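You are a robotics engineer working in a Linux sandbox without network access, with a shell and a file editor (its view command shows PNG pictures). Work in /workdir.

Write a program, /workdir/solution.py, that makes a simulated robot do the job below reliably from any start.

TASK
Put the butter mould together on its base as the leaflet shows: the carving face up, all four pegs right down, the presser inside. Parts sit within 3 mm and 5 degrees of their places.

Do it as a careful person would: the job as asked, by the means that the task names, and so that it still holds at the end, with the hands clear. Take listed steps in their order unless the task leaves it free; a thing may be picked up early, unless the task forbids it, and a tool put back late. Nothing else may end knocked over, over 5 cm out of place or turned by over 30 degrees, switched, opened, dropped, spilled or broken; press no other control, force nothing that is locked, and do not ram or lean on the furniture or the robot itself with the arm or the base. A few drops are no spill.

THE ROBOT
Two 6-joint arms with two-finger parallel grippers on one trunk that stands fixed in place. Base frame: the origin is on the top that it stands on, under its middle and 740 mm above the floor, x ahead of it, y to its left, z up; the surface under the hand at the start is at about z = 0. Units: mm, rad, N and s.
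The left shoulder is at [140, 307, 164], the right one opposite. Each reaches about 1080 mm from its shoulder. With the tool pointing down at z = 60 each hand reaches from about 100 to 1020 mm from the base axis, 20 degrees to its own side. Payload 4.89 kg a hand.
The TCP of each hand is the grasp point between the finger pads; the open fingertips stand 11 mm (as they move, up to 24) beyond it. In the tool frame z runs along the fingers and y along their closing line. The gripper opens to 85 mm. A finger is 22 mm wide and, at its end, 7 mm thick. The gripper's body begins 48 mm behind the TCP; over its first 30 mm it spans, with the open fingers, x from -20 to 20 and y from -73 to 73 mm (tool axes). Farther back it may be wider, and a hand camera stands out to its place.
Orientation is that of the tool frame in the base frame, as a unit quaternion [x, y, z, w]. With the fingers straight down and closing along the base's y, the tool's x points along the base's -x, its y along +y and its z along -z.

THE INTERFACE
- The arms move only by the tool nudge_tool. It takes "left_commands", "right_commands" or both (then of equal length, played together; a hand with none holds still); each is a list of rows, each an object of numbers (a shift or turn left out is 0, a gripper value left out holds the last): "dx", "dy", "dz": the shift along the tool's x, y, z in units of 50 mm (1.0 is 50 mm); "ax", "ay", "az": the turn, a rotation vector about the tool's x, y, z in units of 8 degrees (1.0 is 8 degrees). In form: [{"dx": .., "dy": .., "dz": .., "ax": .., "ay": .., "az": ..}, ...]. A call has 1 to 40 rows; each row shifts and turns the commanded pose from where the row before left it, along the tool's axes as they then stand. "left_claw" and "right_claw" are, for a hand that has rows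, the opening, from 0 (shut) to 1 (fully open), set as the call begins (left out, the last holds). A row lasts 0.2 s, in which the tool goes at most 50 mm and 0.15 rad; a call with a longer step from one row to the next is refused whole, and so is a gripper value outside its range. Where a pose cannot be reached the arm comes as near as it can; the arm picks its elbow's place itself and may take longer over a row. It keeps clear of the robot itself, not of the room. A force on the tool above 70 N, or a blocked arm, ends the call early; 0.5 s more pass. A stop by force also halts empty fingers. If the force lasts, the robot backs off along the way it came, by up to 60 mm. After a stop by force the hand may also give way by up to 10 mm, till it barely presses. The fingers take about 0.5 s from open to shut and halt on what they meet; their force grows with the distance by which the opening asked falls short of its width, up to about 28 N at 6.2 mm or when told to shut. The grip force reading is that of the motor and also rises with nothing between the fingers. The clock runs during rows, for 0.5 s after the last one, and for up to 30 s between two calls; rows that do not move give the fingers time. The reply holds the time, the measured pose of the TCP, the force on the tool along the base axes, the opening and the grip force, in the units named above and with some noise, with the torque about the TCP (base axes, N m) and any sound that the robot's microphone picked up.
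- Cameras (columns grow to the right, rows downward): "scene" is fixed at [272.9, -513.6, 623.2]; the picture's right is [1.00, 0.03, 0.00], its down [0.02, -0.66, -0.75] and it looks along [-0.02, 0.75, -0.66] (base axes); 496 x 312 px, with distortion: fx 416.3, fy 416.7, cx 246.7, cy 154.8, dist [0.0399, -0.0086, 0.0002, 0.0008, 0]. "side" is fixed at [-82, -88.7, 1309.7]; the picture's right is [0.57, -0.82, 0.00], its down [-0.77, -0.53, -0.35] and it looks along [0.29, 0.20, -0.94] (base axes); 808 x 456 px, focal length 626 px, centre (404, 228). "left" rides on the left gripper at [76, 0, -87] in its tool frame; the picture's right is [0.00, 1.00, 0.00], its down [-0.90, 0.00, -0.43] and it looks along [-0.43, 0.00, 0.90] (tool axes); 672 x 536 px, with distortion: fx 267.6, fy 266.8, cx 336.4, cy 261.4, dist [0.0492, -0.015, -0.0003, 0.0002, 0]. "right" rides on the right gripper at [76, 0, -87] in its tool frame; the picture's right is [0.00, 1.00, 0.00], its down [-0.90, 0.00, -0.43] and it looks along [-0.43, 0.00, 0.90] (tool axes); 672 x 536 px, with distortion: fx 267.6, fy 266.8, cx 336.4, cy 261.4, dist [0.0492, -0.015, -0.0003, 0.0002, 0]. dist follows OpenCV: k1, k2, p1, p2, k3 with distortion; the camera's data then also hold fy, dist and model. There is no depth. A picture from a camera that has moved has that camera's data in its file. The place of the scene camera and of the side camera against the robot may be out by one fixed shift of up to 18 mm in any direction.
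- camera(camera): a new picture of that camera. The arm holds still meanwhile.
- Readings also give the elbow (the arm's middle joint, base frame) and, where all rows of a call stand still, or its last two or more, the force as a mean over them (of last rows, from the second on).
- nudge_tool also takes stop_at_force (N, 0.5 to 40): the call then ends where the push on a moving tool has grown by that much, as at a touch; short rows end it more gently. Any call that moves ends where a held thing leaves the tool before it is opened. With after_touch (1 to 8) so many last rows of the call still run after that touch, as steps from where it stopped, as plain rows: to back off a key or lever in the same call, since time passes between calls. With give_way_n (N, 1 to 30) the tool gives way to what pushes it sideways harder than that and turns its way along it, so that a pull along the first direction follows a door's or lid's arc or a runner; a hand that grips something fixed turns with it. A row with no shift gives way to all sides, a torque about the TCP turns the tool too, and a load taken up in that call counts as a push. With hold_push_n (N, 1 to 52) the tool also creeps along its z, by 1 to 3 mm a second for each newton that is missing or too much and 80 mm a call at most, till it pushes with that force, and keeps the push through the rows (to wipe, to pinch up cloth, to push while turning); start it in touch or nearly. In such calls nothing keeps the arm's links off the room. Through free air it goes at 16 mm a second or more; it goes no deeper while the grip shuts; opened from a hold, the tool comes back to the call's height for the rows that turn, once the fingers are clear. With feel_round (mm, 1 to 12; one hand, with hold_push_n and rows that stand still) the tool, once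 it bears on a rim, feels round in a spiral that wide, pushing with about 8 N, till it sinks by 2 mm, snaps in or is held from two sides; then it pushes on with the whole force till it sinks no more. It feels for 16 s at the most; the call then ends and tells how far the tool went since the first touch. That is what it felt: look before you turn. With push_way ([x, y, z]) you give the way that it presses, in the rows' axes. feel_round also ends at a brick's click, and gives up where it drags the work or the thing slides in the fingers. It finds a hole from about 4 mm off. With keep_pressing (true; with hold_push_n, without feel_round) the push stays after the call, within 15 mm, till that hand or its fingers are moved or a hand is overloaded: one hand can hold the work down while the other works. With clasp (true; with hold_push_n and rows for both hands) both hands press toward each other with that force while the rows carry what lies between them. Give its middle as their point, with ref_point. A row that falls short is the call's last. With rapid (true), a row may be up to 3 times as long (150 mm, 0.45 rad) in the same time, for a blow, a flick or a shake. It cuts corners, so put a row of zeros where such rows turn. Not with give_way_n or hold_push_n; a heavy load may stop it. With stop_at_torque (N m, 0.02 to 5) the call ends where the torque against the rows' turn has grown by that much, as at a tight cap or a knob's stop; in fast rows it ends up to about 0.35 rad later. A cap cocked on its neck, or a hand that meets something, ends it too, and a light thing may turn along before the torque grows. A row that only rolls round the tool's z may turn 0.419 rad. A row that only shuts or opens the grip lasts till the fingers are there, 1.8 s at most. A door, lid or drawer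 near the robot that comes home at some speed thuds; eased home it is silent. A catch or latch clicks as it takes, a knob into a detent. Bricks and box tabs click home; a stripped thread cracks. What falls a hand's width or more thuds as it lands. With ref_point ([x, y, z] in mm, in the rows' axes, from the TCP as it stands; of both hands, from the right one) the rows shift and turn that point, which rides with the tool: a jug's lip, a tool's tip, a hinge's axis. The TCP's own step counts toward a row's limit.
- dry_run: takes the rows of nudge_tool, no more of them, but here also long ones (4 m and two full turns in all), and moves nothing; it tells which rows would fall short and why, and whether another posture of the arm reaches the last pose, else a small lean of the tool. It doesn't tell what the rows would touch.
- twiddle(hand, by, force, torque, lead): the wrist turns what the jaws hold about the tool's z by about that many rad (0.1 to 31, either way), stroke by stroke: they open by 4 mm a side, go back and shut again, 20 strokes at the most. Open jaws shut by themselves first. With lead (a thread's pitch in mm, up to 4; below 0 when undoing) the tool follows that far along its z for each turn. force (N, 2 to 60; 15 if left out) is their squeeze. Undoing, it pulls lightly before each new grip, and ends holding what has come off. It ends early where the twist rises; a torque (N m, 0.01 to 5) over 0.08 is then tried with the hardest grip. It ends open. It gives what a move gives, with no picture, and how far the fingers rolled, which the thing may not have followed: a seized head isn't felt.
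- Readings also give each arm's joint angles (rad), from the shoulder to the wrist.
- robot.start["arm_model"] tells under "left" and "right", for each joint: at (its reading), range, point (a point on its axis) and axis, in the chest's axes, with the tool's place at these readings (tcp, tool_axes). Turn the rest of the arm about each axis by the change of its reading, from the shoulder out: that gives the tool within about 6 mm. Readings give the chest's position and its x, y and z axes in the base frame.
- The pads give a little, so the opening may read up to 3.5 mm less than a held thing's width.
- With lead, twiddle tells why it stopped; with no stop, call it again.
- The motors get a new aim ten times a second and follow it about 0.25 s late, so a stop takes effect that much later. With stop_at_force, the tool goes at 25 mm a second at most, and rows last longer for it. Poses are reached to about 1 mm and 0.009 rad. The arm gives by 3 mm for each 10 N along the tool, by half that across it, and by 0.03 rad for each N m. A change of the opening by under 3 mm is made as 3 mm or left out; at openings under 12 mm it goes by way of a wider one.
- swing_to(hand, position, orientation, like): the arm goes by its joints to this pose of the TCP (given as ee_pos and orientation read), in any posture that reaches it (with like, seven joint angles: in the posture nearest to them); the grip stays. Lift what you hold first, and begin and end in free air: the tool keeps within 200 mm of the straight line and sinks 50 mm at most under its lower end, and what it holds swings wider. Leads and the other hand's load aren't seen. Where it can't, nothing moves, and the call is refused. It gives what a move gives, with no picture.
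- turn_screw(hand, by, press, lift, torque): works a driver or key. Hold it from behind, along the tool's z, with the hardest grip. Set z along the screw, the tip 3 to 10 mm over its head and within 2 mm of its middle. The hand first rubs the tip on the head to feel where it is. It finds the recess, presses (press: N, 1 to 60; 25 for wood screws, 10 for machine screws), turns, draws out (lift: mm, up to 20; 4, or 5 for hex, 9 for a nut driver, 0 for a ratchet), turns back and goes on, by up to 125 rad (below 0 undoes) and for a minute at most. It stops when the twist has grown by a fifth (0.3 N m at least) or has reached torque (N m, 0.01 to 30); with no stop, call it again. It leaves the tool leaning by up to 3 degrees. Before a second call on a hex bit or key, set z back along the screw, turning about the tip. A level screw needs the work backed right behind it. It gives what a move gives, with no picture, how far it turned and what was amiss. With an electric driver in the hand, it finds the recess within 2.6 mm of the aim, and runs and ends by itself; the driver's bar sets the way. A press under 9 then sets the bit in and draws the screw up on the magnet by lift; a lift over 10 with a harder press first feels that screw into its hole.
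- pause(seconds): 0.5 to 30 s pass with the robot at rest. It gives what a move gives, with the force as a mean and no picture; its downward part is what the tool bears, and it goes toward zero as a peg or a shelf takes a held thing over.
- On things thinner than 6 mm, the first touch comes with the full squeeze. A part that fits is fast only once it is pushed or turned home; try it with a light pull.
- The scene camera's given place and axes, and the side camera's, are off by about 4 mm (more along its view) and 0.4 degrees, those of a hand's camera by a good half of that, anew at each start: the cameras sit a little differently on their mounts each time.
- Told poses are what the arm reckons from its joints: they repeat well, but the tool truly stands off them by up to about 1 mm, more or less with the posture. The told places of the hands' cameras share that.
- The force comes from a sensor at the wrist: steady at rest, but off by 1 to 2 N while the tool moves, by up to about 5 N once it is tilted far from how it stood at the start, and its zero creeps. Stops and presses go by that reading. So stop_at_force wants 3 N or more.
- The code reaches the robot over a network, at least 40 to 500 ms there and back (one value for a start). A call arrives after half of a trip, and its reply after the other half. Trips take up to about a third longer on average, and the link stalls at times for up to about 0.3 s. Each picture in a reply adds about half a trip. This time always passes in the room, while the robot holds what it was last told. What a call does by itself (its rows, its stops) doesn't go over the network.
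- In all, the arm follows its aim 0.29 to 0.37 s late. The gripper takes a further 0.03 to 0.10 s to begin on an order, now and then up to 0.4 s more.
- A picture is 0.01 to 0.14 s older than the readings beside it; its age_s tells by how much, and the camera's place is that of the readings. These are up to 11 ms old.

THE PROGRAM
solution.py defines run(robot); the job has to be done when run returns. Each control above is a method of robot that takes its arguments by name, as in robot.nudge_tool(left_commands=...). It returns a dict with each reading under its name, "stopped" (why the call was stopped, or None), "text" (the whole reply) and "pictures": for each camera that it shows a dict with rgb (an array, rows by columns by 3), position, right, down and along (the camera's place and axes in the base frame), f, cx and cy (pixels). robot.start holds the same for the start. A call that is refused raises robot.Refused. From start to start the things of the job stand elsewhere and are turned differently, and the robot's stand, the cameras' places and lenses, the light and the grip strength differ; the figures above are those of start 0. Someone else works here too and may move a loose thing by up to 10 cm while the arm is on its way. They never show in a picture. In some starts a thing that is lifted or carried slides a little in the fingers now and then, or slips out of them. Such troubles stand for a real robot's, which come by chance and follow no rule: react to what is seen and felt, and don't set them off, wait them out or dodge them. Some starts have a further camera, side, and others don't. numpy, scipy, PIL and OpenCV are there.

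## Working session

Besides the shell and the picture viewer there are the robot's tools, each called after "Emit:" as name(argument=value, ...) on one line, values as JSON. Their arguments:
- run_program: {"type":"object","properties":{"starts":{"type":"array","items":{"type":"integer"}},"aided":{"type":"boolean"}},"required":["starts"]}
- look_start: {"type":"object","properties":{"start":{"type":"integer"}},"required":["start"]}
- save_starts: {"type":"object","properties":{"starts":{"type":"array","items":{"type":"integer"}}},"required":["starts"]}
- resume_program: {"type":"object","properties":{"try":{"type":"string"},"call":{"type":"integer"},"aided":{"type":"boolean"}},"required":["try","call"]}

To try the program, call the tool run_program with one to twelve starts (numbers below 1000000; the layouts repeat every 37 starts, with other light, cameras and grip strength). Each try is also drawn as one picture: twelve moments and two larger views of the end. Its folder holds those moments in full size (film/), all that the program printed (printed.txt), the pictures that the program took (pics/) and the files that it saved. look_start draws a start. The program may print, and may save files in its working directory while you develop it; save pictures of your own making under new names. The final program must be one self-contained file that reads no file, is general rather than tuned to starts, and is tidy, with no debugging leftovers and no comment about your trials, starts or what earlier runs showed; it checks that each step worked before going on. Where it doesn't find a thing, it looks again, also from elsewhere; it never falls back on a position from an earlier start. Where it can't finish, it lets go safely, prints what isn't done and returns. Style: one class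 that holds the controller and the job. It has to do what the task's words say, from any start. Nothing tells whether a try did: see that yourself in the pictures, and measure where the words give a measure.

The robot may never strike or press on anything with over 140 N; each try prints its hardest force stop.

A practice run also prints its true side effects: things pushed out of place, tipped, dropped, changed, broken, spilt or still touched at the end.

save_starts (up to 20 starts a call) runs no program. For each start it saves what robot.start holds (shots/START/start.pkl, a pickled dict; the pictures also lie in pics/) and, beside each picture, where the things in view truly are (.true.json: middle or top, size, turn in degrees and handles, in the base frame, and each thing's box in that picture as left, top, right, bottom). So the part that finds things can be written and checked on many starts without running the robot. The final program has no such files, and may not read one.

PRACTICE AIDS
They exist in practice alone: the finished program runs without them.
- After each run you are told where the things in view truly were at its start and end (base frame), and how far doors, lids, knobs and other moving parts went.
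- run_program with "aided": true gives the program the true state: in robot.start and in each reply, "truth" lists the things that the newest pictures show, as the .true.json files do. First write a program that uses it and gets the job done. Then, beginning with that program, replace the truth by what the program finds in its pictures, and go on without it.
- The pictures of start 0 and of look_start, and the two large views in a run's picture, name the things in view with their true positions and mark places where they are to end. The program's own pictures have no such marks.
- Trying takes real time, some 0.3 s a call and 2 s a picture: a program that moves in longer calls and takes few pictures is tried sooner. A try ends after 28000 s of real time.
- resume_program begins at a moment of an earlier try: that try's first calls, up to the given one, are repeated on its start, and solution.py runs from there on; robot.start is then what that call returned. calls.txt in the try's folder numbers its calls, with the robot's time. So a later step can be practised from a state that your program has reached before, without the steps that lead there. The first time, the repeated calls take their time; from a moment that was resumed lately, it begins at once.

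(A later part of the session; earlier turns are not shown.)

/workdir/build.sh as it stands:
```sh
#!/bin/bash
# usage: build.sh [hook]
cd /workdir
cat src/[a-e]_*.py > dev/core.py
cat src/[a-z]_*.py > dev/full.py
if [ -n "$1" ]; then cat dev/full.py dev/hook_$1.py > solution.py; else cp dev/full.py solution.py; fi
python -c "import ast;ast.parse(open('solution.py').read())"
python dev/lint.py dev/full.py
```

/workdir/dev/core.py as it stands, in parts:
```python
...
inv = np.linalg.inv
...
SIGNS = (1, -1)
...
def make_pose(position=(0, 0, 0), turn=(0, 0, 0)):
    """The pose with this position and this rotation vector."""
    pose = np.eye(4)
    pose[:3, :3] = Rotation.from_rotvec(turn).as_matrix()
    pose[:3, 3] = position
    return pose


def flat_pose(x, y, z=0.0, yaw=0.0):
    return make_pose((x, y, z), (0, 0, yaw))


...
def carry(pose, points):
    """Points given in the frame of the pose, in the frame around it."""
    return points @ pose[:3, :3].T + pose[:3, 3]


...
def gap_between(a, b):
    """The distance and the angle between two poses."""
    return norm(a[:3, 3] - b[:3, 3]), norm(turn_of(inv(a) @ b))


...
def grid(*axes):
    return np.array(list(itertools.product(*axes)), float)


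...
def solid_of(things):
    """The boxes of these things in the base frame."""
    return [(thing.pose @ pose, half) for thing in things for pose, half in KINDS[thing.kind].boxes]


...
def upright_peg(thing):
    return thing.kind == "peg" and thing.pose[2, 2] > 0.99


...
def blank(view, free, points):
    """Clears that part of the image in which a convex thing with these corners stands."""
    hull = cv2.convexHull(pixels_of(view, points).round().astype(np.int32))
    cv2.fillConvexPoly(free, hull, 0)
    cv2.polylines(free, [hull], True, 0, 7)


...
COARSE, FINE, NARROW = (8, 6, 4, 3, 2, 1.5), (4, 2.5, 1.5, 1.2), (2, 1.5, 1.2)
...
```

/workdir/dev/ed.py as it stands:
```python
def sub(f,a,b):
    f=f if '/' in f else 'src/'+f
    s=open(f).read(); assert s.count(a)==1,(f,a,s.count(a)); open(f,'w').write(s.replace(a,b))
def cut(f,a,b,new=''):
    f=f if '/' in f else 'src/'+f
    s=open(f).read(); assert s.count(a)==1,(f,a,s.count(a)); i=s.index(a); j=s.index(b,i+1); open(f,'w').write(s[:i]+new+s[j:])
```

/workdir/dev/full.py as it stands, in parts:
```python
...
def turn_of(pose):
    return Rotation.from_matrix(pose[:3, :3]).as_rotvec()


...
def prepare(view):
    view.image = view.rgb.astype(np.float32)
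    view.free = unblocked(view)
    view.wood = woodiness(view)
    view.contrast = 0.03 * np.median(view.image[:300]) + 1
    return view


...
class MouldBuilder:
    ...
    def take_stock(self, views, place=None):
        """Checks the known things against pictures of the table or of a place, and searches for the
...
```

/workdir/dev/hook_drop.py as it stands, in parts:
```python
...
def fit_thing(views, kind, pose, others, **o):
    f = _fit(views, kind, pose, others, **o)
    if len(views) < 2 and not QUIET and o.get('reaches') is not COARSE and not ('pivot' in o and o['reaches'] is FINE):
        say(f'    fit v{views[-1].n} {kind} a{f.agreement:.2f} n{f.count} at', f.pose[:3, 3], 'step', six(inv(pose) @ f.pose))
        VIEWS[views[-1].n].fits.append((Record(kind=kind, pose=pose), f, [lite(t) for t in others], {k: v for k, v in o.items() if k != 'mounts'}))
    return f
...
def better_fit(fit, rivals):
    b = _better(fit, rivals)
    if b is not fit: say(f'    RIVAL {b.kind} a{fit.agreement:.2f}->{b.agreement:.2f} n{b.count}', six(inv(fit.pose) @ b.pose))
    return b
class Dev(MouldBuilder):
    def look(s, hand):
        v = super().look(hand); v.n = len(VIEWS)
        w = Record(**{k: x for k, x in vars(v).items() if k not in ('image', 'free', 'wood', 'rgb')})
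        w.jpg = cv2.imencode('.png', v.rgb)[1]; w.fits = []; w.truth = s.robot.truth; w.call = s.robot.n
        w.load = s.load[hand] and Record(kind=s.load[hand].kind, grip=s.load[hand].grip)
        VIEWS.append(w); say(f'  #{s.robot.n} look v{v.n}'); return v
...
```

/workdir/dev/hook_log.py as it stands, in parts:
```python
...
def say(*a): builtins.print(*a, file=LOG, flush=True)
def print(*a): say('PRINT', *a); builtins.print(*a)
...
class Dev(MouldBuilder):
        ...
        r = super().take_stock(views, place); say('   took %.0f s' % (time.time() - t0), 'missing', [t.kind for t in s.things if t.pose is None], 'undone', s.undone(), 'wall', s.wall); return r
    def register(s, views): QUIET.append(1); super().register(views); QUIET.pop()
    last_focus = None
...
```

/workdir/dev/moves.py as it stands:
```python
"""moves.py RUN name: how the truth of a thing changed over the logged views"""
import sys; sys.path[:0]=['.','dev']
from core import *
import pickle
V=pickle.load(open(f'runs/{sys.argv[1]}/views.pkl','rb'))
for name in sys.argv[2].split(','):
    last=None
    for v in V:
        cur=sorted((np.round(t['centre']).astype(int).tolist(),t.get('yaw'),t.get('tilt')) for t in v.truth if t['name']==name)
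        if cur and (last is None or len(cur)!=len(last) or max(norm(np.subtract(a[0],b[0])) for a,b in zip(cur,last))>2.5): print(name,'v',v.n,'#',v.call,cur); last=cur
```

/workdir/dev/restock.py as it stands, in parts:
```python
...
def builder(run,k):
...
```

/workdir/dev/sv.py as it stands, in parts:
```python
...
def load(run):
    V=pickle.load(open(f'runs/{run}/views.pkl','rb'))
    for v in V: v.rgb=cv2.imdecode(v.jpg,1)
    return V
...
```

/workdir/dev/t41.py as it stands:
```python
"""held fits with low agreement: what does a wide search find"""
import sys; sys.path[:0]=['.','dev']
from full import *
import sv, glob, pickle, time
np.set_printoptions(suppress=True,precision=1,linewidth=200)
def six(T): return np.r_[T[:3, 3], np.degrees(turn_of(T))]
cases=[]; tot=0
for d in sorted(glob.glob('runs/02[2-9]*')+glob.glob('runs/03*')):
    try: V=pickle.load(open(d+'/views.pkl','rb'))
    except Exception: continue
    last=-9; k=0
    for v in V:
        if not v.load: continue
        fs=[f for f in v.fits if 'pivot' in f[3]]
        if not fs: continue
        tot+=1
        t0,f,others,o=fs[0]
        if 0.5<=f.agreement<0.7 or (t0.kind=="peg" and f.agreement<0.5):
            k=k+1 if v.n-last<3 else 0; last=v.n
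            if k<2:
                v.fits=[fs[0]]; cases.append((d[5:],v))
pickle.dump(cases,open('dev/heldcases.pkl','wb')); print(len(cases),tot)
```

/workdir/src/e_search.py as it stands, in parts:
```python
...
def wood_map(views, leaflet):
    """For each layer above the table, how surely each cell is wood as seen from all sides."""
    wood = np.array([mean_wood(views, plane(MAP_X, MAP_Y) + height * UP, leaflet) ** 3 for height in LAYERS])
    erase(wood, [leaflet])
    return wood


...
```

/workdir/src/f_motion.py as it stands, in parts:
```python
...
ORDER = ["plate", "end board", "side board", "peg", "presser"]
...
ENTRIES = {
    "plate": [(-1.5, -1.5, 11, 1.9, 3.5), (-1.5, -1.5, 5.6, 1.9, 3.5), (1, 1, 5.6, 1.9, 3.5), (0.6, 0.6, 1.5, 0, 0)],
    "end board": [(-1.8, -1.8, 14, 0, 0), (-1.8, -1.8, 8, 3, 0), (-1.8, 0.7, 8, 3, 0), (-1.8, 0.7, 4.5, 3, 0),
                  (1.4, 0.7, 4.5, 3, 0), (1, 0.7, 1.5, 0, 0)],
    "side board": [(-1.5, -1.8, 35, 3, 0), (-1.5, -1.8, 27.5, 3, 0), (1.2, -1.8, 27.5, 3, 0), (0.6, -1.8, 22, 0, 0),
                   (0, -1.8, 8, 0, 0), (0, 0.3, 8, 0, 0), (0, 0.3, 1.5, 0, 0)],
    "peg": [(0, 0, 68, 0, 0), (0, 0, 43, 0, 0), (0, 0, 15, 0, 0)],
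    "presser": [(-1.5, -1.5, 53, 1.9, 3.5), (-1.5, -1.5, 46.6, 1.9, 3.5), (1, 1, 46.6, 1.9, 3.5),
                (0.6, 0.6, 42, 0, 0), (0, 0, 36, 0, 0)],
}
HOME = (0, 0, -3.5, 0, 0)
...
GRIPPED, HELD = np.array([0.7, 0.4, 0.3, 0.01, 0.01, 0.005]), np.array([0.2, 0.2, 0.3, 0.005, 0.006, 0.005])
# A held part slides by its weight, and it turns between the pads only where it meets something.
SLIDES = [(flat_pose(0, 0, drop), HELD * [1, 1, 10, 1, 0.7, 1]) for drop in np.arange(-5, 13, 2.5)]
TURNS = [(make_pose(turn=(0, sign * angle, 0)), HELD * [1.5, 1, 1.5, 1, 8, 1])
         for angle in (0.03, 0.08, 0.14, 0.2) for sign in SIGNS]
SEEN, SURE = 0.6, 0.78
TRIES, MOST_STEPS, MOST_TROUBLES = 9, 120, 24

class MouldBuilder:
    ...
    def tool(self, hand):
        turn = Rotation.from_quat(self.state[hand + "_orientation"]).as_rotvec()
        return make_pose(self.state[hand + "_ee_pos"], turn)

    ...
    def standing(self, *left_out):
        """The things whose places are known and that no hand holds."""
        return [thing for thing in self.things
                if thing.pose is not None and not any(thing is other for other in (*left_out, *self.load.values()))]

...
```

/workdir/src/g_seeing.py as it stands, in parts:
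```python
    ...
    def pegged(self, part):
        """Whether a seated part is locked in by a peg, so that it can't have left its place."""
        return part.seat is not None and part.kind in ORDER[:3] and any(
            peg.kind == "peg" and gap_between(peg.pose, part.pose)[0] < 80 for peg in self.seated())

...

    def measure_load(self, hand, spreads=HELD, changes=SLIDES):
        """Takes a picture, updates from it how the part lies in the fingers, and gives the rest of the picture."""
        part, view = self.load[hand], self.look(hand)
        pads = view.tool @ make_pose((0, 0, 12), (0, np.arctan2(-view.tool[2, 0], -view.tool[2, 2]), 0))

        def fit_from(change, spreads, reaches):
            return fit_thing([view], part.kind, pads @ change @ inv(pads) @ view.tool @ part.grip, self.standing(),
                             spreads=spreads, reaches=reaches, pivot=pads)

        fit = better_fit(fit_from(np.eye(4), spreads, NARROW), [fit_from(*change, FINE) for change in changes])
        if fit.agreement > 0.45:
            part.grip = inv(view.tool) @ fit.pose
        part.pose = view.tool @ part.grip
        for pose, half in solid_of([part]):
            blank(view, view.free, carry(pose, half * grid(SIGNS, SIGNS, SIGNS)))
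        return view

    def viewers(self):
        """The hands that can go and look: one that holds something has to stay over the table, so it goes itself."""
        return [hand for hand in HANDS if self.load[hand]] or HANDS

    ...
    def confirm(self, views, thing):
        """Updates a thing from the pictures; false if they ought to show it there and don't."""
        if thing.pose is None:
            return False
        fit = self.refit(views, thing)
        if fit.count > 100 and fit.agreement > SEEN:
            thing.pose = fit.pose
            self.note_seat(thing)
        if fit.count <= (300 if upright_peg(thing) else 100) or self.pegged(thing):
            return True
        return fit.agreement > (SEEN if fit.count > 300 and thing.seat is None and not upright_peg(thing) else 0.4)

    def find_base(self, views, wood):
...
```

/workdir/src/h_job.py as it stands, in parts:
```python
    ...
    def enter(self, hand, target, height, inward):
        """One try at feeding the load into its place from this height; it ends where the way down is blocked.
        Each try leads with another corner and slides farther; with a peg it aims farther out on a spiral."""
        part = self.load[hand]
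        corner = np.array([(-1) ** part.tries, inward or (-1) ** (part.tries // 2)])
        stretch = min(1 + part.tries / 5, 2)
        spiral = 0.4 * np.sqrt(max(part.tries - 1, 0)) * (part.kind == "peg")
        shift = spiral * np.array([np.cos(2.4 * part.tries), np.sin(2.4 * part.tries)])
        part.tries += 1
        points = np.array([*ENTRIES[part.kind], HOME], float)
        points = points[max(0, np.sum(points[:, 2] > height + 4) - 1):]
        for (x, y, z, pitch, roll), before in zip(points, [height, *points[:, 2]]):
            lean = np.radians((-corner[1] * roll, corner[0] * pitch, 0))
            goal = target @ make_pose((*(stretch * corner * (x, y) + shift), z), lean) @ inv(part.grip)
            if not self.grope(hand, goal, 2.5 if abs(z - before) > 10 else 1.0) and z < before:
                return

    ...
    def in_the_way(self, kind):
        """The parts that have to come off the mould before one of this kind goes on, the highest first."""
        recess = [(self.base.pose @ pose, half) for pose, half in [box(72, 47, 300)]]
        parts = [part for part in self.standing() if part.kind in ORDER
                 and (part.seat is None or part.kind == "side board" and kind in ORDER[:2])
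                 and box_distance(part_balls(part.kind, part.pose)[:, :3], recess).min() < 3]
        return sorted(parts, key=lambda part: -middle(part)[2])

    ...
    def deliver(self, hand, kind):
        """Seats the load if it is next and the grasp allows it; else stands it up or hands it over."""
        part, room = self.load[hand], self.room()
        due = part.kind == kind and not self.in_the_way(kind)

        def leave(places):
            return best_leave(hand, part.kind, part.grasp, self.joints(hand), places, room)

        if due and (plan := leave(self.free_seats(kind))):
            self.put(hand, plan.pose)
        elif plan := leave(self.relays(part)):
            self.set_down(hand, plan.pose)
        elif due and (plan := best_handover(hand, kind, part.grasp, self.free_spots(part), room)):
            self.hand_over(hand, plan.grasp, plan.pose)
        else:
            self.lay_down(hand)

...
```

```bash
cd /workdir && python - <<'EOF'
import sys; sys.path[:0]=['dev']
from ed import *
sub('src/f_motion.py','''    "presser": [(-1.5, -1.5, 53, 1.9, 3.5), (-1.5, -1.5, 46.6, 1.9, 3.5), (1, 1, 46.6, 1.9, 3.5),
                (0.6, 0.6, 42, 0, 0), (0, 0, 36, 0, 0)],''','''    "presser": [(-1.5, -1.5, 54, 2.8, 5), (-1.5, -1.5, 46.4, 2.8, 5), (1, 1, 46.4, 2.8, 5),
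                (0.6, 0.6, 42, 0, 0), (0, 0, 37, 0, 0)],''')
sub('src/f_motion.py','''# A held part slides by its weight, and it turns between the pads only where it meets something.
''','''# A held part slides by its weight, and it turns between the pads where it meets something.
''')
sub('src/f_motion.py','''SEEN, SURE = 0.6, 0.78
''','''# How far a part may have slipped in the fingers, the spreads for fitting it then, and in which ways it can slip
SLIP, LOOSE = np.array([4, 0, 12, 0.1, 0.8, 0.2]), np.array([2, 0, 3, 0.05, 0.06, 0.06])
FREEDOMS = {"presser": (1, 1, 1, 1, 1, 1), "peg": (0, 0, 1, 0, 1, 0)}
SEEN, SURE = 0.6, 0.78
''')
cut('src/g_seeing.py','    def measure_load(','    def viewers(','''    def fit_load(self, view, part, changes):
        """The fits of a held part after each of these moves about the pads, given with their spreads and reaches."""
        pads = view.tool @ make_pose((0, 0, 12), (0, np.arctan2(-view.tool[2, 0], -view.tool[2, 2]), 0))
        return [fit_thing([view], part.kind, pads @ change @ inv(pads) @ part.pose, self.standing(),
                          spreads=spreads, reaches=reaches, pivot=pads) for change, spreads, reaches in changes]

    def trace_slip(self, view, fit):
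        """Searches, in ever narrower rounds, for a held part that may have slipped far from this fit."""
        freedom = np.array(FREEDOMS.get(fit.kind, (1, 0, 1, 0, 1, 0)))
        random, best = np.random.default_rng(0), fit
        for count, scale, reaches in (60, np.array([0.3, 0, 0.3, 1, 1, 1]), COARSE), (30, 0.4, COARSE), (30, 0.25, FINE):
            steps = random.uniform(-1, 1, (count, 6)) * SLIP * freedom * scale
            steps[:, 4] *= random.uniform(size=count) ** 0.5
            changes = [(make_pose(step[:3], step[3:]), HELD + LOOSE * freedom, reaches[-5:]) for step in steps]
            best = max([best, *self.fit_load(view, best, changes)], key=lambda other: 3 * other.support - other.count)
        found = best.support > fit.support + 30 and best.agreement > (SURE if fit.kind == "peg" else SEEN)
        return best if found else fit

    def measure_load(self, hand, spreads=HELD, changes=SLIDES):
        """Takes a picture, updates from it how the part lies in the fingers, and gives the rest of the picture."""
        part, view = self.load[hand], self.look(hand)
        part.pose = view.tool @ part.grip
        fit, *rivals = self.fit_load(view, part, [(np.eye(4), spreads, NARROW), *changes])
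        fit = better_fit(fit, rivals)
        if changes and fit.agreement < (0.5 if part.kind == "peg" else SEEN):
            fit = self.trace_slip(view, fit)
        if fit.agreement > 0.45:
            part.pose, part.grip = fit.pose, inv(view.tool) @ fit.pose
        if gap_between(inv(part.grip), part.grasp.tool)[1] > 0.25:
            part.grasp = Record(tool=inv(part.grip), width=part.grasp.width)
            raise RuntimeError(f"the {part.kind} has turned in the fingers")
        for pose, half in solid_of([part]):
            blank(view, view.free, carry(pose, half * grid(SIGNS, SIGNS, SIGNS)))
        return view

''')
sub('src/f_motion.py','''SLIDES = [(flat_pose(0, 0, drop), HELD * [1, 1, 10, 1, 0.7, 1]) for''','''SLIDES = [(flat_pose(0, 0, drop), HELD * [1, 1, 10, 1, 0.7, 1], FINE) for''')
sub('src/f_motion.py','''HELD * [1.5, 1, 1.5, 1, 8, 1])''','''HELD * [1.5, 1, 1.5, 1, 8, 1], FINE)''')
sub('src/g_seeing.py','''        if fit.count <= (300 if upright_peg(thing) else 100) or self.pegged(thing):
            return True
        return fit.agreement > (SEEN if fit.count > 300 and thing.seat is None and not upright_peg(thing) else 0.4)
''','''        stored = upright_peg(thing) and thing.seat is None
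        if fit.count <= (300 if stored else 100) or self.pegged(thing):
            return True
        shaded = stored or (fit.count <= 300 if thing.seat is None else thing.kind in ORDER[:2])
        return fit.agreement > (0.4 if shaded else SEEN)
''')
sub('src/h_job.py','''        points = np.array([*ENTRIES[part.kind], HOME], float)
''','''        # The presser's knob swings without a force to feel, so it goes home only once it is seen to be inside.
        points = np.array(ENTRIES[part.kind] + ([] if part.kind == "presser" and height > 40 else [HOME]), float)
''')
sub('src/h_job.py','''        due = part.kind == kind and not self.in_the_way(kind)
''','''        due = part.kind == kind and not self.in_the_way(kind) and part.tries < 2 * TRIES
''')
EOF
./build.sh log; grep -n "pivot" dev/hook_log.py dev/hook_drop.py dev/mkdrop.sh | cut -c1-200; cat dev/mkdrop.sh
```

```text
long 672; long 723; long 1373; 
dev/hook_log.py:29:    if len(views) < 2 and not QUIET and o.get('reaches') is not COARSE and not ('pivot' in o and o['reaches'] is FINE):
dev/hook_drop.py:29:    if len(views) < 2 and not QUIET and o.get('reaches') is not COARSE and not ('pivot' in o and o['reaches'] is FINE):
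#!/bin/bash
# mkdrop.sh "[1,2,3,4]" spread
cd /workdir; (cat dev/hook_log.py; echo "DROP_AT, DROP_SPREAD = $1, $2"; cat dev/drop_part.py) > dev/hook_drop.py; ./build.sh drop
```

```bash
cd /workdir && python - <<'EOF'
import sys; sys.path[:0]=['dev']
from ed import *
sub('src/h_job.py','''        # The presser's knob swings without a force to feel, so it goes home only once it is seen to be inside.
        points = np.array(ENTRIES[part.kind] + ([] if part.kind == "presser" and height > 40 else [HOME]), float)
''','''        points = np.array([*ENTRIES[part.kind], HOME], float)
        if part.kind == "presser":
            # Its knob swings between the pads with hardly a force, so it goes home only once it is seen inside.
            points = points[:-1] if height > 40 else points[-2:]
''')
sub('src/g_seeing.py','''        for count, scale, reaches in (60, np.array([0.3, 0, 0.3, 1, 1, 1]), COARSE), (30, 0.4, COARSE), (30, 0.25, FINE):
            steps = random.uniform(-1, 1, (count, 6)) * SLIP * freedom * scale
            steps[:, 4] *= random.uniform(size=count) ** 0.5
            changes = [(make_pose(step[:3], step[3:]), HELD + LOOSE * freedom, reaches[-5:]) for step in steps]
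''','''        for scale, reaches in (1, COARSE), (0.6, COARSE), (0.4, FINE), (0.2, FINE):
            steps = random.triangular(-scale, 0, scale, (40, 6)) * SLIP * freedom
            changes = [(make_pose(step[:3], step[3:]), HELD + LOOSE * freedom, reaches) for step in steps]
''')
sub('dev/hook_log.py','''    def register(s, views)''','''    def trace_slip(s, view, fit):
        b = super().trace_slip(view, fit); say(f'    TRACE {fit.kind} a{fit.agreement:.2f}->{b.agreement:.2f} n{b.count}', six(inv(fit.pose) @ b.pose)); return b
    def register(s, views)''')
sub('dev/t41.py','if 0.5<=f.agreement<0.7 or (t0.kind=="peg" and f.agreement<0.5):','if f.agreement<(0.5 if t0.kind=="peg" else 0.6):')
EOF
./build.sh log; python dev/t41.py
cat > dev/t45.py <<'EOF'
import sys; sys.path[:0]=['.','dev']
from full import *
import sv, pickle, time
np.set_printoptions(suppress=True,precision=1,linewidth=200)
def six(T): return np.r_[T[:3, 3], np.degrees(turn_of(T))]
cases=pickle.load(open('dev/heldcases.pkl','rb')); out=[]
for i,(r,view) in enumerate(cases):
    view.rgb=cv2.imdecode(view.jpg,1); prepare(view)
    t0,f,others,o=view.fits[0]; kind=t0.kind
    m=MouldBuilder.__new__(MouldBuilder); m.standing=lambda: others
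    a=better_fit(f,m.fit_load(view,t0,SLIDES))
    if a.agreement<(0.5 if kind=='peg' else SEEN):
        t=time.time(); b=m.trace_slip(view,a); pads=o['pivot']
        print(i,r[:3]+r[9:],'v%d'%view.n,kind,'%.2f'%a.agreement,'-> %.2f'%b.agreement if b is not a else '', six(inv(pads)@b.pose@inv(t0.pose)@pads) if b is not a else '',flush=True)
    for k in('image','free','wood','rgb'): delattr(view,k)
EOF
python dev/t45.py
```

```text
long 672; long 723; 
66 1692
1 02315 v64 side board 0.59 -> 0.83 [ 1.  -0.3  3.5 -0.1 -7.  -0.5]
3 02315 v94 peg 0.49  
4 0232 v15 plate 0.44 -> 0.92 [  0.6  -0.    0.9   0.2 -10.   -0.4]
5 0232 v16 plate 0.46 -> 0.88 [ 0.6 -0.   0.8  0.2 -9.9 -0.4]
6 02322 v83 presser 0.58  
9 02323 v79 side board 0.52 -> 0.82 [ 2.1  0.1  0.9  0.1 -4.6 -0.1]
10 02323 v81 side board 0.53 -> 0.89 [ 3.2 -0.   3.6 -0.1 -6.3  0.1]
11 02323 v99 side board 0.54 -> 0.90 [ 5.5  0.  -1.7 -0.  -6.9  0. ]
12 02323 v100 side board 0.60  
13 02327 v80 peg 0.45  
14 02327 v81 peg 0.19  
15 02327 v88 presser 0.47  
16 02327 v89 presser 0.57  
17 0237 v82 side board 0.33 -> 0.95 [-1.7 -0.1 20.6  0.  -0.2  0. ]
19 0237 v124 presser 0.55 -> 0.77 [ 2.5  0.4 -0.  -0.1 -1.9 -1.7]
20 0237 v125 presser 0.58 -> 0.85 [ 2.4  0.  -0.3  0.1 -1.8 -1.2]
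21 0242 v15 plate 0.59 -> 0.87 [ 0.4  0.1  0.4  0.2 -7.4 -0.2]
22 0242 v16 plate 0.58 -> 0.91 [ 2.1  0.2 -9.5  0.5 -6.8 -0.1]
26 0253 v83 end board 0.47 -> 0.92 [ 0.1  0.   0.7 -0.1 -5.7  0. ]
27 0254 v120 end board 0.00  
31 02616 v74 peg 0.45  
32 02729 v40 end board 0.59  
33 02729 v75 peg 0.49  
36 02732 v134 peg 0.47  
37 02732 v135 peg 0.49 -> 0.92 [ 0.6 -0.2  0.   0.2 -3.   0. ]
38 02732 v144 peg 0.47 -> 0.86 [-0.5 -0.1  1.7  0.2 -3.4  0. ]
40 02824 v88 presser 0.55  
41 02834 v49 peg 0.47  
42 02834 v63 peg 0.47  
43 02835 v15 plate 0.09  
44 02835 v16 plate 0.22 -> 0.83 [ 0.1  0.1  0.5 -0.4 14.3 -0.7]
45 02835 v24 end board 0.52  
47 02839 v21 plate 0.47 -> 0.92 [ 0.5 -0.1  0.7  0.2 -8.8 -0.3]
48 02839 v22 plate 0.58 -> 0.91 [  2.8   0.1 -12.2   0.3  -8.2  -0.1]
49 02940 v113 peg 0.46  
50 02941 v78 peg 0.41  
53 03044 v97 presser 0.24 -> 0.73 [-0.1  0.3 -0.8  3.6 -0.2  6.5]
54 03044 v98 presser 0.12 -> 0.71 [-0.   0.3 -0.9  3.7 -0.2  6.6]
55 03044 v263 presser 0.55  
56 03045 v90 presser 0.13 -> 0.79 [-3.5  0.1  0.8 -0.2 33.8  0.6]
57 03045 v91 presser 0.15 -> 0.86 [-3.4  0.2 -0.4  0.1 38.6  0.9]
58 03045 v177 presser 0.58 -> 0.94 [-2.6  0.   1.5  0.3  1.2  0.2]
59 03045 v178 presser 0.60 -> 0.85 [-2.6 -0.1  2.3  0.4  1.3  0.6]
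60 03046 v58 peg 0.48  
62 03046 v172 peg 0.27 -> 0.80 [-0.4 -0.   7.9 -0.2 -4.3  0.1]
63 03046 v173 peg 0.35  
```

```bash
cd /workdir && grep -n -E "PRINT|^STOCK|SEARCH side|^ROUND|^SURVEY" runs/030_start47/log.txt | cut -c1-130 | sed -n 3,50p; python dev/moves.py 030_start47 "side board" | cut -c1-160 | head -30
```

```text
51:    SEARCH side board a0.89 m1.25 at [397.54 294.57  28.09] up [ 0.   -0.01  1.  ]
52:    SEARCH side board a0.88 m1.14 at [477.01 478.9   27.34] up [-0. -0.  1.]
337:PRINT the side board slipped out of the left hand
339:ROUND [470.8 488.  176.5]
359:STOCK views [44, 45, 46, 47, 48, 49]
374:    SEARCH side board a0.47 m0.82 at [612.21 627.63   4.08] up [ 0.05 -1.   -0.03]
376:SURVEY
419:STOCK views [50, 51, 52, 53, 54, 55, 56, 57, 58, 59, 60, 61]
435:    SEARCH side board a0.46 m0.78 at [486.75 476.26  27.42] up [ 0.  0. -1.]
437:ROUND [486.75 476.26  27.42]
459:STOCK views [62, 63, 64, 65, 66]
473:    SEARCH side board a0.37 m0.72 at [609.15 653.69  13.2 ] up [ 0.01 -1.    0.  ]
475:ROUND [272.01 166.83  13.1 ]
497:STOCK views [67, 68, 69, 70, 71, 72]
513:    SEARCH side board a0.32 m0.67 at [302.26 169.85  36.29] up [-0.21  0.98 -0.01]
516:PRINT no side board is in sight
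518:SURVEY
561:STOCK views [73, 74, 75, 76, 77, 78, 79, 80, 81, 82, 83, 84]
577:    SEARCH side board a0.32 m0.72 at [280.94 132.72  49.83] up [-0.   -0.01  1.  ]
579:ROUND [280.94 132.72  49.83]
601:STOCK views [85, 86, 87, 88, 89, 90]
617:    SEARCH side board a0.19 m0.59 at [281.5  129.33  49.89] up [-0.  0.  1.]
619:ROUND [272.97 167.36  12.59]
639:STOCK views [91, 92, 93, 94, 95, 96]
655:    SEARCH side board a0.19 m0.59 at [280.82 131.14  48.29] up [0.01 0.   1.  ]
658:PRINT no side board is in sight
660:SURVEY
703:STOCK views [97, 98, 99, 100, 101, 102, 103, 104, 105, 106, 107, 108]
719:    SEARCH side board a0.34 m0.74 at [281.17 131.92  50.09] up [-0.01  0.02  1.  ]
721:ROUND [281.17 131.92  50.09]
743:STOCK views [109, 110, 111, 112, 113, 114]
759:    SEARCH side board a0.15 m0.55 at [281.39 130.46  50.18] up [ 0.01 -0.01  1.  ]
761:ROUND [272.3  167.51  13.22]
781:STOCK views [115, 116, 117, 118, 119, 120]
797:    SEARCH side board a0.21 m0.61 at [282.21 131.34  48.64] up [-0.01  0.02  1.  ]
800:PRINT no side board is in sight
802:SURVEY
845:STOCK views [121, 122, 123, 124, 125, 126, 127, 128, 129, 130, 131, 132]
861:    SEARCH side board a0.49 m0.81 at [486.76 476.3   27.23] up [ 0.  0. -1.]
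863:ROUND [486.76 476.3   27.23]
889:STOCK views [133, 134, 135, 136, 137]
903:    SEARCH side board a0.37 m0.72 at [563.16 636.62   8.26] up [-0.01 -1.    0.03]
905:ROUND [272.92 167.12  13.4 ]
927:STOCK views [138, 139, 140, 141, 142, 143]
943:    SEARCH side board a0.26 m0.61 at [302.7  169.43  35.89] up [-0.19  0.98 -0.  ]
946:PRINT no side board is in sight
948:SURVEY
992:STOCK views [144, 145, 146, 147, 148, 149, 150, 151, 152, 153, 154, 155]
side board v 0 # 6 [([399, 295, 28], -174.0, 0), ([478, 480, 28], 123.0, 0)]
side board v 37 # 127 [([264, 206, 147], -167.0, 0), ([478, 480, 28], 123.0, 0)]
side board v 38 # 129 [([263, 205, 96], -167.0, 0), ([478, 480, 28], 123.0, 0)]
side board v 39 # 138 [([264, 204, 50], -167.0, 0), ([478, 480, 28], 123.0, 0)]
side board v 44 # 154 [([264, 204, 50], -167.0, 0), ([480, 490, 28], 123.0, 0)]
side board v 212 # 549 [([264, 204, 50], -167.0, 0), ([282, 130, 149], 13.0, 0)]
side board v 213 # 551 [([264, 204, 50], -167.0, 0), ([282, 131, 98], 13.0, 0)]
side board v 214 # 560 [([264, 205, 50], -167.0, 0), ([282, 131, 50], 14.0, 0)]
side board v 215 # 564 [([118, 204, 176], -86.0, 3), ([264, 205, 50], -166.0, 0)]
side board v 216 # 568 [([191, 78, 174], -26.0, 5), ([264, 205, 50], -166.0, 0)]
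side board v 217 # 570 [([264, 205, 50], -166.0, 0), ([339, 77, 173], 34.0, 6)]
side board v 218 # 572 [([264, 205, 50], -166.0, 0), ([412, 205, 173], 94.0, 6)]
side board v 219 # 574 [([264, 205, 50], -166.0, 0), ([339, 333, 172], 154.0, 6)]
side board v 220 # 576 [([264, 205, 50], -166.0, 0), ([283, 131, 140], -167.0, 6)]
side board v 221 # 578 [([264, 205, 50], -166.0, 0), ([284, 132, 101], -167.0, 6)]
side board v 222 # 584 [([264, 205, 50], -166.0, 0), ([284, 129, 71], -167.0, 6)]
side board v 223 # 592 [([264, 205, 50], -167.0, 0), ([281, 128, 73], -167.0, 4)]
side board v 224 # 602 [([263, 206, 50], -166.0, 0), ([283, 132, 51], -166.0, 2)]
```

```bash
cd /workdir && cat src/e_search.py | sed -n 36,212p; cat dev/restock.py
```

```text
def off_sheet(view, leaflet):
    """An image that is 1 where neither the robot nor the leaflet's drawings are."""
    free = view.free.copy()
    blank(view, free, carry(leaflet.pose, on_sheet(grid(np.linspace(-210, 210, 5), (0, 100, 200, 297)))))
    return free


def mean_wood(views, points, leaflet=None):
    """How wooden a two-dimensional array of points looks in the pictures that show them."""
    wood, sight = 0, 0
    for view in views:
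        pixels = pixels_of(view, points)
        free = sample(view.free if leaflet is None else off_sheet(view, leaflet), pixels)
        wood, sight = wood + free * sample(view.wood, pixels), sight + free
    return wood / np.maximum(sight, 1)


def wood_map(views, leaflet):
    """For each layer above the table, how surely each cell is wood as seen from all sides."""
    wood = np.array([mean_wood(views, plane(MAP_X, MAP_Y) + height * UP, leaflet) ** 3 for height in LAYERS])
    erase(wood, [leaflet])
    return wood


def erase(wood, things):
    cells = plane(MAP_X, MAP_Y)
    for thing in things:
        near = norm(cells[..., :2] - thing.pose[:2, 3], axis=-1) < 300
        for layer, height in zip(wood, LAYERS):
            layer[near] *= box_distance(cells[near] + height * UP, solid_of([thing])) > 3


def stencil(boxes):
    """Weights over the map's layers: positive inside the boxes, negative in a band round their foot."""
    reach = int(max(norm(pose[:2, 3]) + norm(half) for pose, half in boxes) / CELL) + 4
    axis = CELL * np.arange(-reach, reach + 1)
    distance = np.array([box_distance(plane(axis, axis) + height * UP, boxes) for height in LAYERS])
    inside = distance < 0
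    weights = inside / np.maximum(inside.sum((1, 2), keepdims=True), 1) / inside.any((1, 2)).sum()
    band = (distance[0] > 2) & (distance[0] < 10)
    weights[0] -= band / band.sum()
    return weights.astype(np.float32)


def likely_poses(wood, kind, stance, count):
    """The best matching poses of a kind that rests in this stance, with their scores."""
    best, yaws = np.full(wood.shape[1:], -1.0), np.zeros(wood.shape[1:])
    for yaw in np.radians(np.arange(0, 180 if abs(stance[2, 2]) > 0.99 else 360, 5)):
        weights = stencil(solid_of([Record(kind=kind, pose=flat_pose(0, 0, 0, yaw) @ stance)]))
        score = sum(cv2.filter2D(layer, -1, weight, borderType=cv2.BORDER_CONSTANT)
                    for layer, weight in zip(wood, weights) if weight.any())
        yaws[score > best] = yaw
        best = np.maximum(best, score)
    found = []
    for _ in range(count):
        i, j = np.unravel_index(best.argmax(), best.shape)
        found.append((best[i, j], flat_pose(MAP_X[i], MAP_Y[j], 0, yaws[i, j]) @ stance))
        best[max(i - 12, 0):i + 13, max(j - 12, 0):j + 13] = -1
    return found


def find_wall(views):
    """The wall that stands just behind the table's left edge, a long straight step in colour."""
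    ys = np.arange(NEAREST_WALL - 95, 950, 2.0)
    steps, sight = 0, 0
    for view in views:
        pixels = pixels_of(view, plane(np.arange(50, 500, 15.0), ys))
        colour, free = np.log(sample(view.image, pixels) + 6), sample(view.free, pixels) > 0.99
        free = free[:, 8:] & free[:, :-8]
        steps, sight = steps + (colour[:, 8:] - colour[:, :-8]) * free[..., None], sight + free
    scores = np.percentile(norm(steps, axis=2) / np.maximum(sight, 1), 35, axis=0)
    edge = ys[4:][np.argmax(scores > max(0.05, 0.7 * scores.max()))]
    return max(NEAREST_WALL, edge + 75)


# ---------------------------------------------------------------------------------------------
# Finding a part that lies anyhow on other things: its edges are matched to unexplained ones in space

VOXEL = 4.0
SPACE = np.mgrid[-172:173:VOXEL, -172:173:VOXEL, 0:121:VOXEL].transpose(1, 2, 3, 0)


def straight_edges(view):
    """The end points of the picture's straight edges, in brightness and in colour."""
    red, green, _ = np.log(cv2.GaussianBlur(view.image, (0, 0), 0.8) + 20).transpose(2, 0, 1)
    found = [cv2.createLineSegmentDetector().detect(np.clip(image, 0, 255).astype(np.uint8))[0]
             for image in (120 * (green - np.median(green)) + 128, 350 * (red - green))]
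    ends = np.vstack([np.zeros((1, 1, 4)) if lines is None else lines for lines in found]).reshape(-1, 2, 2)
    return ends[norm(ends[:, 1] - ends[:, 0], axis=1) > 10]


def edge_planes(view, points, known, leaflet):
    """How closely each point is seen on an edge that no known thing explains, and the normal
    of the plane through that edge and the eye."""
    ends, labels = straight_edges(view), np.zeros_like(view.free)
    for index, (a, b) in enumerate(ends.round().astype(int).tolist()):
        cv2.line(labels, a, b, index + 1)
    labels *= off_sheet(view, leaflet)
    for thing in known:
        boxes = solid_of([other for other in known if other is not thing])
        for pixel in visible_edges(view, thing.kind, thing.pose, boxes)[1]:
            cv2.circle(labels, pixel.round().astype(int).tolist(), 3, 0, -1)
    distance, nearest = distance_transform_edt(labels == 0, return_indices=True)
    seen = carry(inv(view.camera), points)
    column, row = np.clip(project(view, seen).round().astype(int), 0, np.array(labels.shape[::-1]) - 1).T
    along = np.vstack([(1, 0), ends[:, 1] - ends[:, 0]])[labels[tuple(nearest[:, row, column])].astype(int)]
    closeness = np.exp(-(distance[row, column] * seen[:, 2] / view.focal[0] / VOXEL) ** 2)
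    return closeness, unit(np.cross(seen, np.c_[along, 0 * row])) @ view.camera[:3, :3].T


def edge_field(views, points, known, leaflet):
    """For each point, the direction of the edge that runs through it; the longer, the more pictures agree."""
    closeness, normals = map(np.array, zip(*(edge_planes(view, points, known, leaflet) for view in views)))
    likely = np.flatnonzero(closeness.sum(0) > 1.5)
    likely = likely[box_distance(points[likely], solid_of(known)) > 1]
    closeness, normals, field = closeness[:, likely], normals[:, likely], np.full_like(points, 1e-6)
    for a, b in itertools.combinations(normals, 2):
        along = unit(np.cross(a, b))
        votes = np.clip((closeness * np.exp(-((normals * along).sum(2) / 0.12) ** 2)).sum(0) - 1.5, 0, 1.5)
        better = votes > norm(field[likely], axis=1)
        field[likely[better]] = (votes[:, None] * along)[better]
    return field


def darkness(views, points):
    """From 0 to 1, how much darker than their surroundings an array of points looks."""
    total = 1e-3
    for view in views:
        light = np.log(view.image[..., 0] + 10)
        dark = np.clip(cv2.GaussianBlur(light, (0, 0), 8) - cv2.GaussianBlur(light, (0, 0), 1.5), 0, 0.3)
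        total += sample(dark, pixels_of(view, points))
    return total / total.max()


def tumbled_poses(views, kind, place, known, leaflet, trials=100000):
    """The poses near a place in which a part's edges match best. Each trial lays a point of the
    part's edges on one of the field and spins the part round that edge; the best are then improved."""
    points = SPACE.reshape(-1, 3) + place * [1, 1, 0]
    field, random = edge_field(views, points, known, leaflet), np.random.default_rng(0)
    model, count, variants = KINDS[kind].edges[::4], 24, [np.eye(4)]
    if kind == "peg":
        # A peg shows as a dark line, with its head at either end.
        model, count = line((0, 0, 0), KINDS[kind].height * UP), 6
        variants = [end @ flat_pose(0, 0, slide) for end in (np.eye(4), upended(kind)) for slide in range(-20, 21, 10)]
        field *= darkness(views, points.reshape(len(SPACE), -1, 3)).reshape(-1, 1) ** 2

    def frames(along):
        across = unit(np.cross(along, random.normal(size=along.shape)))
        return np.stack([along, across, np.cross(along, across)], 2)

    def score(poses):
        total = 0
        for edge in model:
            cells = ((poses[:, :3] @ np.r_[edge[:3], 1] - points[0]) / VOXEL).round().astype(int)
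            vectors = field[np.ravel_multi_index(cells.T, SPACE.shape[:3], mode="clip")]
            match = ((poses[:, :3, :3] @ edge[3:]) * unit(vectors)).sum(1) ** 4
            total += match * norm(vectors, axis=1) - (cells[:, 2] < -1)
        return total

    picks = random.choice(len(field), trials, p=(field ** 2).sum(1) / (field ** 2).sum())
    own = model[random.integers(len(model), size=trials)]
    poses = np.tile(np.eye(4), (trials, 1, 1))
    poses[:, :3, :3] = frames(unit(field[picks]) * random.choice(SIGNS, (trials, 1))) @ inv(frames(own[:, 3:]))
    poses[:, :3, 3] = points[picks] - np.einsum("nij,nj->ni", poses[:, :3, :3], own[:, :3])
    poses = poses[np.argsort(score(poses))[-2000:]]
    scores = score(poses)
    for _ in range(40):
        moved = poses @ make_pose(random.normal(0, 2, 3), random.normal(0, 0.06, 3))
        gains = score(moved) - scores
        poses[gains > 0], scores = moved[gains > 0], scores + np.maximum(gains, 0)
    found, corners = [], ride(poses, model[[0, len(model) // 3, -1], :3])
    for _ in range(count):
        found += [poses[scores.argmax()] @ variant for variant in variants]
        scores[norm(corners - corners[scores.argmax()], axis=2).max(1) < 12] = -np.inf
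    return found
"""restock.py RUN k...: replays logged stock-takings with the present code, and plans the next fetch"""
import sys; sys.path[:0]=['.','dev']
from full import *
import pickle,time
np.set_printoptions(suppress=True,linewidth=200,precision=2)
NAMES={'mould base':'base','carved plate':'plate','end board':'end board','side board':'side board','corner peg':'peg','butter presser':'presser','peg block':'peg block'}
def builder(run,k):
    V=pickle.load(open(f'runs/{run}/views.pkl','rb')); S=pickle.load(open(f'runs/{run}/stocks.pkl','rb'))[k]
    views=[V[i] for i in S.views]
    for v in views:
        v.rgb=cv2.imdecode(v.jpg,1); prepare(v)
        if v.load:
            for pose,half in solid_of([Record(kind=v.load.kind,pose=v.tool@v.load.grip)]): blank(v,v.free,carry(pose,half*grid(SIGNS,SIGNS,SIGNS)))
    m=MouldBuilder.__new__(MouldBuilder)
    m.things=S.things; m.base,m.block=m.things[:2]; m.leaflet=S.leaflet; m.mount=S.mount; m.calibrated=S.calibrated; m.uncluttered=1; m.wall=700
    m.load={h:None for h in HANDS}
    for i in S.held: m.load['left']=m.things[i]
    m.joints=lambda h:views[-1].joints[h]
    return m,views,S
if __name__=='__main__':
    for k in sys.argv[2:]:
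        m,views,S=builder(sys.argv[1],int(k)); t0=time.time()
        f0=m.search
        def s(*a):
            f=f0(*a); print('  SEARCH',f.kind,'a%.2f n%d'%(f.agreement,f.count),middle(f),f.pose[:3,2]); return f
        m.search=s
        print('stock',k,'hint',m.take_stock(views,S.focus),'undone',m.undone(),'%.0f s'%(time.time()-t0))
        m.take=lambda h,p,g:print('  TAKE',h,p.kind,g.width,'tilt %.0f'%np.degrees(tilt(p.pose@g.tool)))
        m.plan_handover=(lambda f:lambda p:(lambda r:(print('  handover plan',bool(r)),r)[1])(f(p)))(m.plan_handover)
        try: m.undone() and m.fetch(m.undone()[0])
        except RuntimeError as e: print('  ',e)
```

```bash
cd /workdir && sed -n 318,338p runs/030_start47/log.txt | cut -c1-170; python dev/sv.py 030_start47 44 45 46 47 48 49 -n -z 0,0,672,440,0.69
```

```text
    fit v40 end board a0.65 n15 at [333.88 182.44  21.33] step [ 0.32 -0.25 -0.    0.01  0.01  1.25]
  #142 t314.9 l rows5  pos [273.3 206.  144.4] F [ 0.8 -0.2 -0.6] w 22.8 g 0 
FETCH side board
TAKE left side board w16 c2.0 tilt0
TRAVEL left
  #143 t319.9 l rows21  pos [470.9 487.8 142.8] F [ 0.9  0.2 -0.2] w 22.8 g 0 
  #144 t321.4 l rows4 {'left_cl': 0.31} pos [470.9 487.8 142.8] F [ 0.7  0.5 -0.1] w 26.0 g 0 
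  #145 look v41
    fit v41 side board a0.96 n153 at [477.61 479.34  -0.61] step [-0.63 -0.74 -0.37  0.    0.02 -0.11]
  #146 t323.4 l rows5  pos [471.6 488.   91.4] F [0.3 0.1 0.1] w 26.0 g 0 
  #147 look v42
    fit v42 side board a0.95 n152 at [477.71 479.38  -0.43] step [-0.02 -0.1   0.17  0.   -0.04 -0.02]
  #148 t325.1 l rows3  pos [471.8 487.6  86. ] F [0.2 0.  0.1] w 26.0 g 0 
  #149 t328.2 l rows12 {'stop_at': 5.0} pos [471.5 487.9  56. ] F [0.  0.5 0.4] w 26.0 g 0 
  #150 t329.9 l rows4 {'left_cl': 0.0} pos [471.4 487.9  56. ] F [-0.3  0.1  0.3] w 16.1 g 44 
  #151 look v43
    fit v43 side board a0.91 n124 at [477.42 479.35  -0.59] step [-0.07 -0.04 -0.11  0.09  0.15  0.07]
  #152 t332.9 l rows12  pos [470.8 488.  176.5] F [ 0.3  0.4 -0.5] w 0.0 g 36 in row 12 (left hand): the held thing left the tool; the comma
      TEXT heard: thud
PRINT the side board slipped out of the left hand
REVIEW
```

View /workdir/a.jpg

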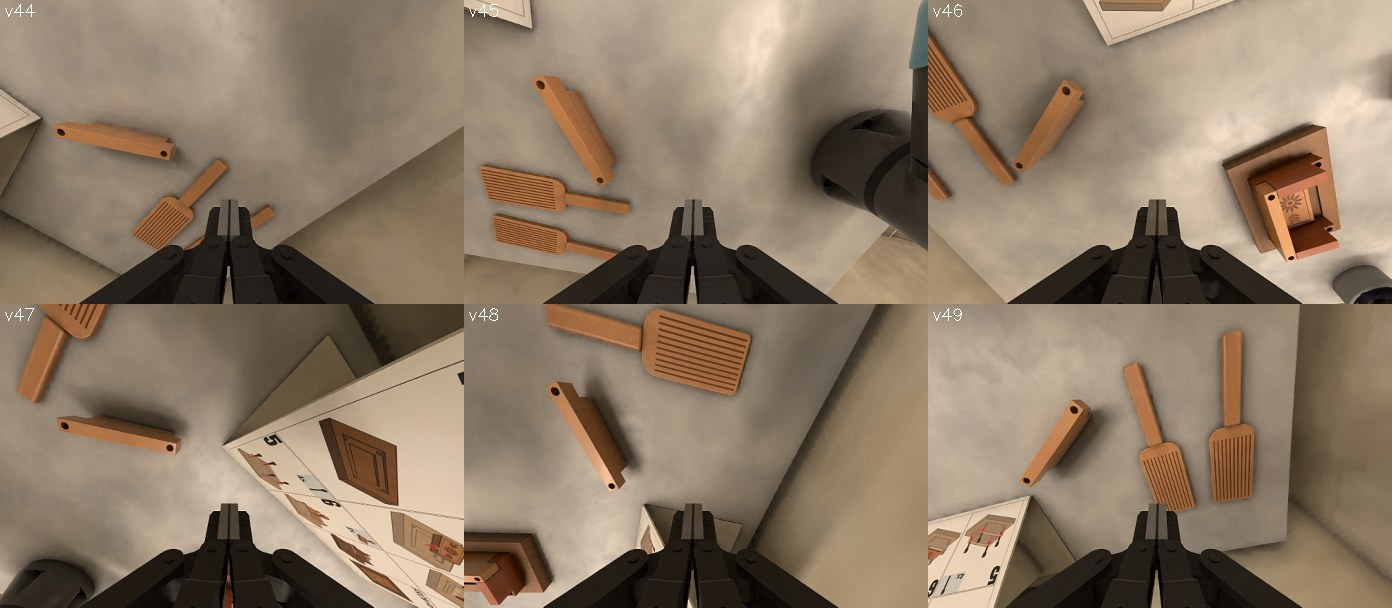

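```bash
cd /workdir && python dev/restock.py 030_start47 1 && cat > dev/t46.py <<'EOF'
import sys; sys.path[:0]=['.','dev']
from restock import *
ims=[]
for run in sys.argv[1:]:
    m,views,S=builder(run,0); 
    wood=wood_map(views,m.leaflet)[0].copy()
    m.take_stock(views,None)
    im=np.dstack([wood*255,wood*255,wood*255]); im[...,2]=np.where(m.uncluttered<1,255,im[...,2])
    ims.append(cv2.resize(im.astype(np.uint8)[::-1,::-1],None,fx=2,fy=2,interpolation=0))
cv2.imwrite('a.png',np.vstack(ims)); print(ims[0].shape)
EOF
python dev/t46.py 030_start47 030_start46; sed -n 1,12p src/e_search.py
```

```text
  SEARCH side board a0.88 n1476 [478.83 489.57  27.71] [-0. -0.  1.]
stock 1 hint None undone ['side board', 'peg', 'presser'] 2 s
  TAKE left side board 16 tilt 0
(554, 908, 3)

# ---------------------------------------------------------------------------------------------
# Finding things: the space that is wood from all sides is matched against each kind's shape

CELL = 3.0
MAP_X, MAP_Y = np.arange(-110, 720, CELL), np.arange(-680, 680, CELL)
NEAREST_WALL = 595.0
LAYERS = (4.0, 20.0, 48.0, 72.0)


def plane(xs, ys):
    return np.stack(np.broadcast_arrays(xs[:, None], ys[None], 0.0), -1)
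```

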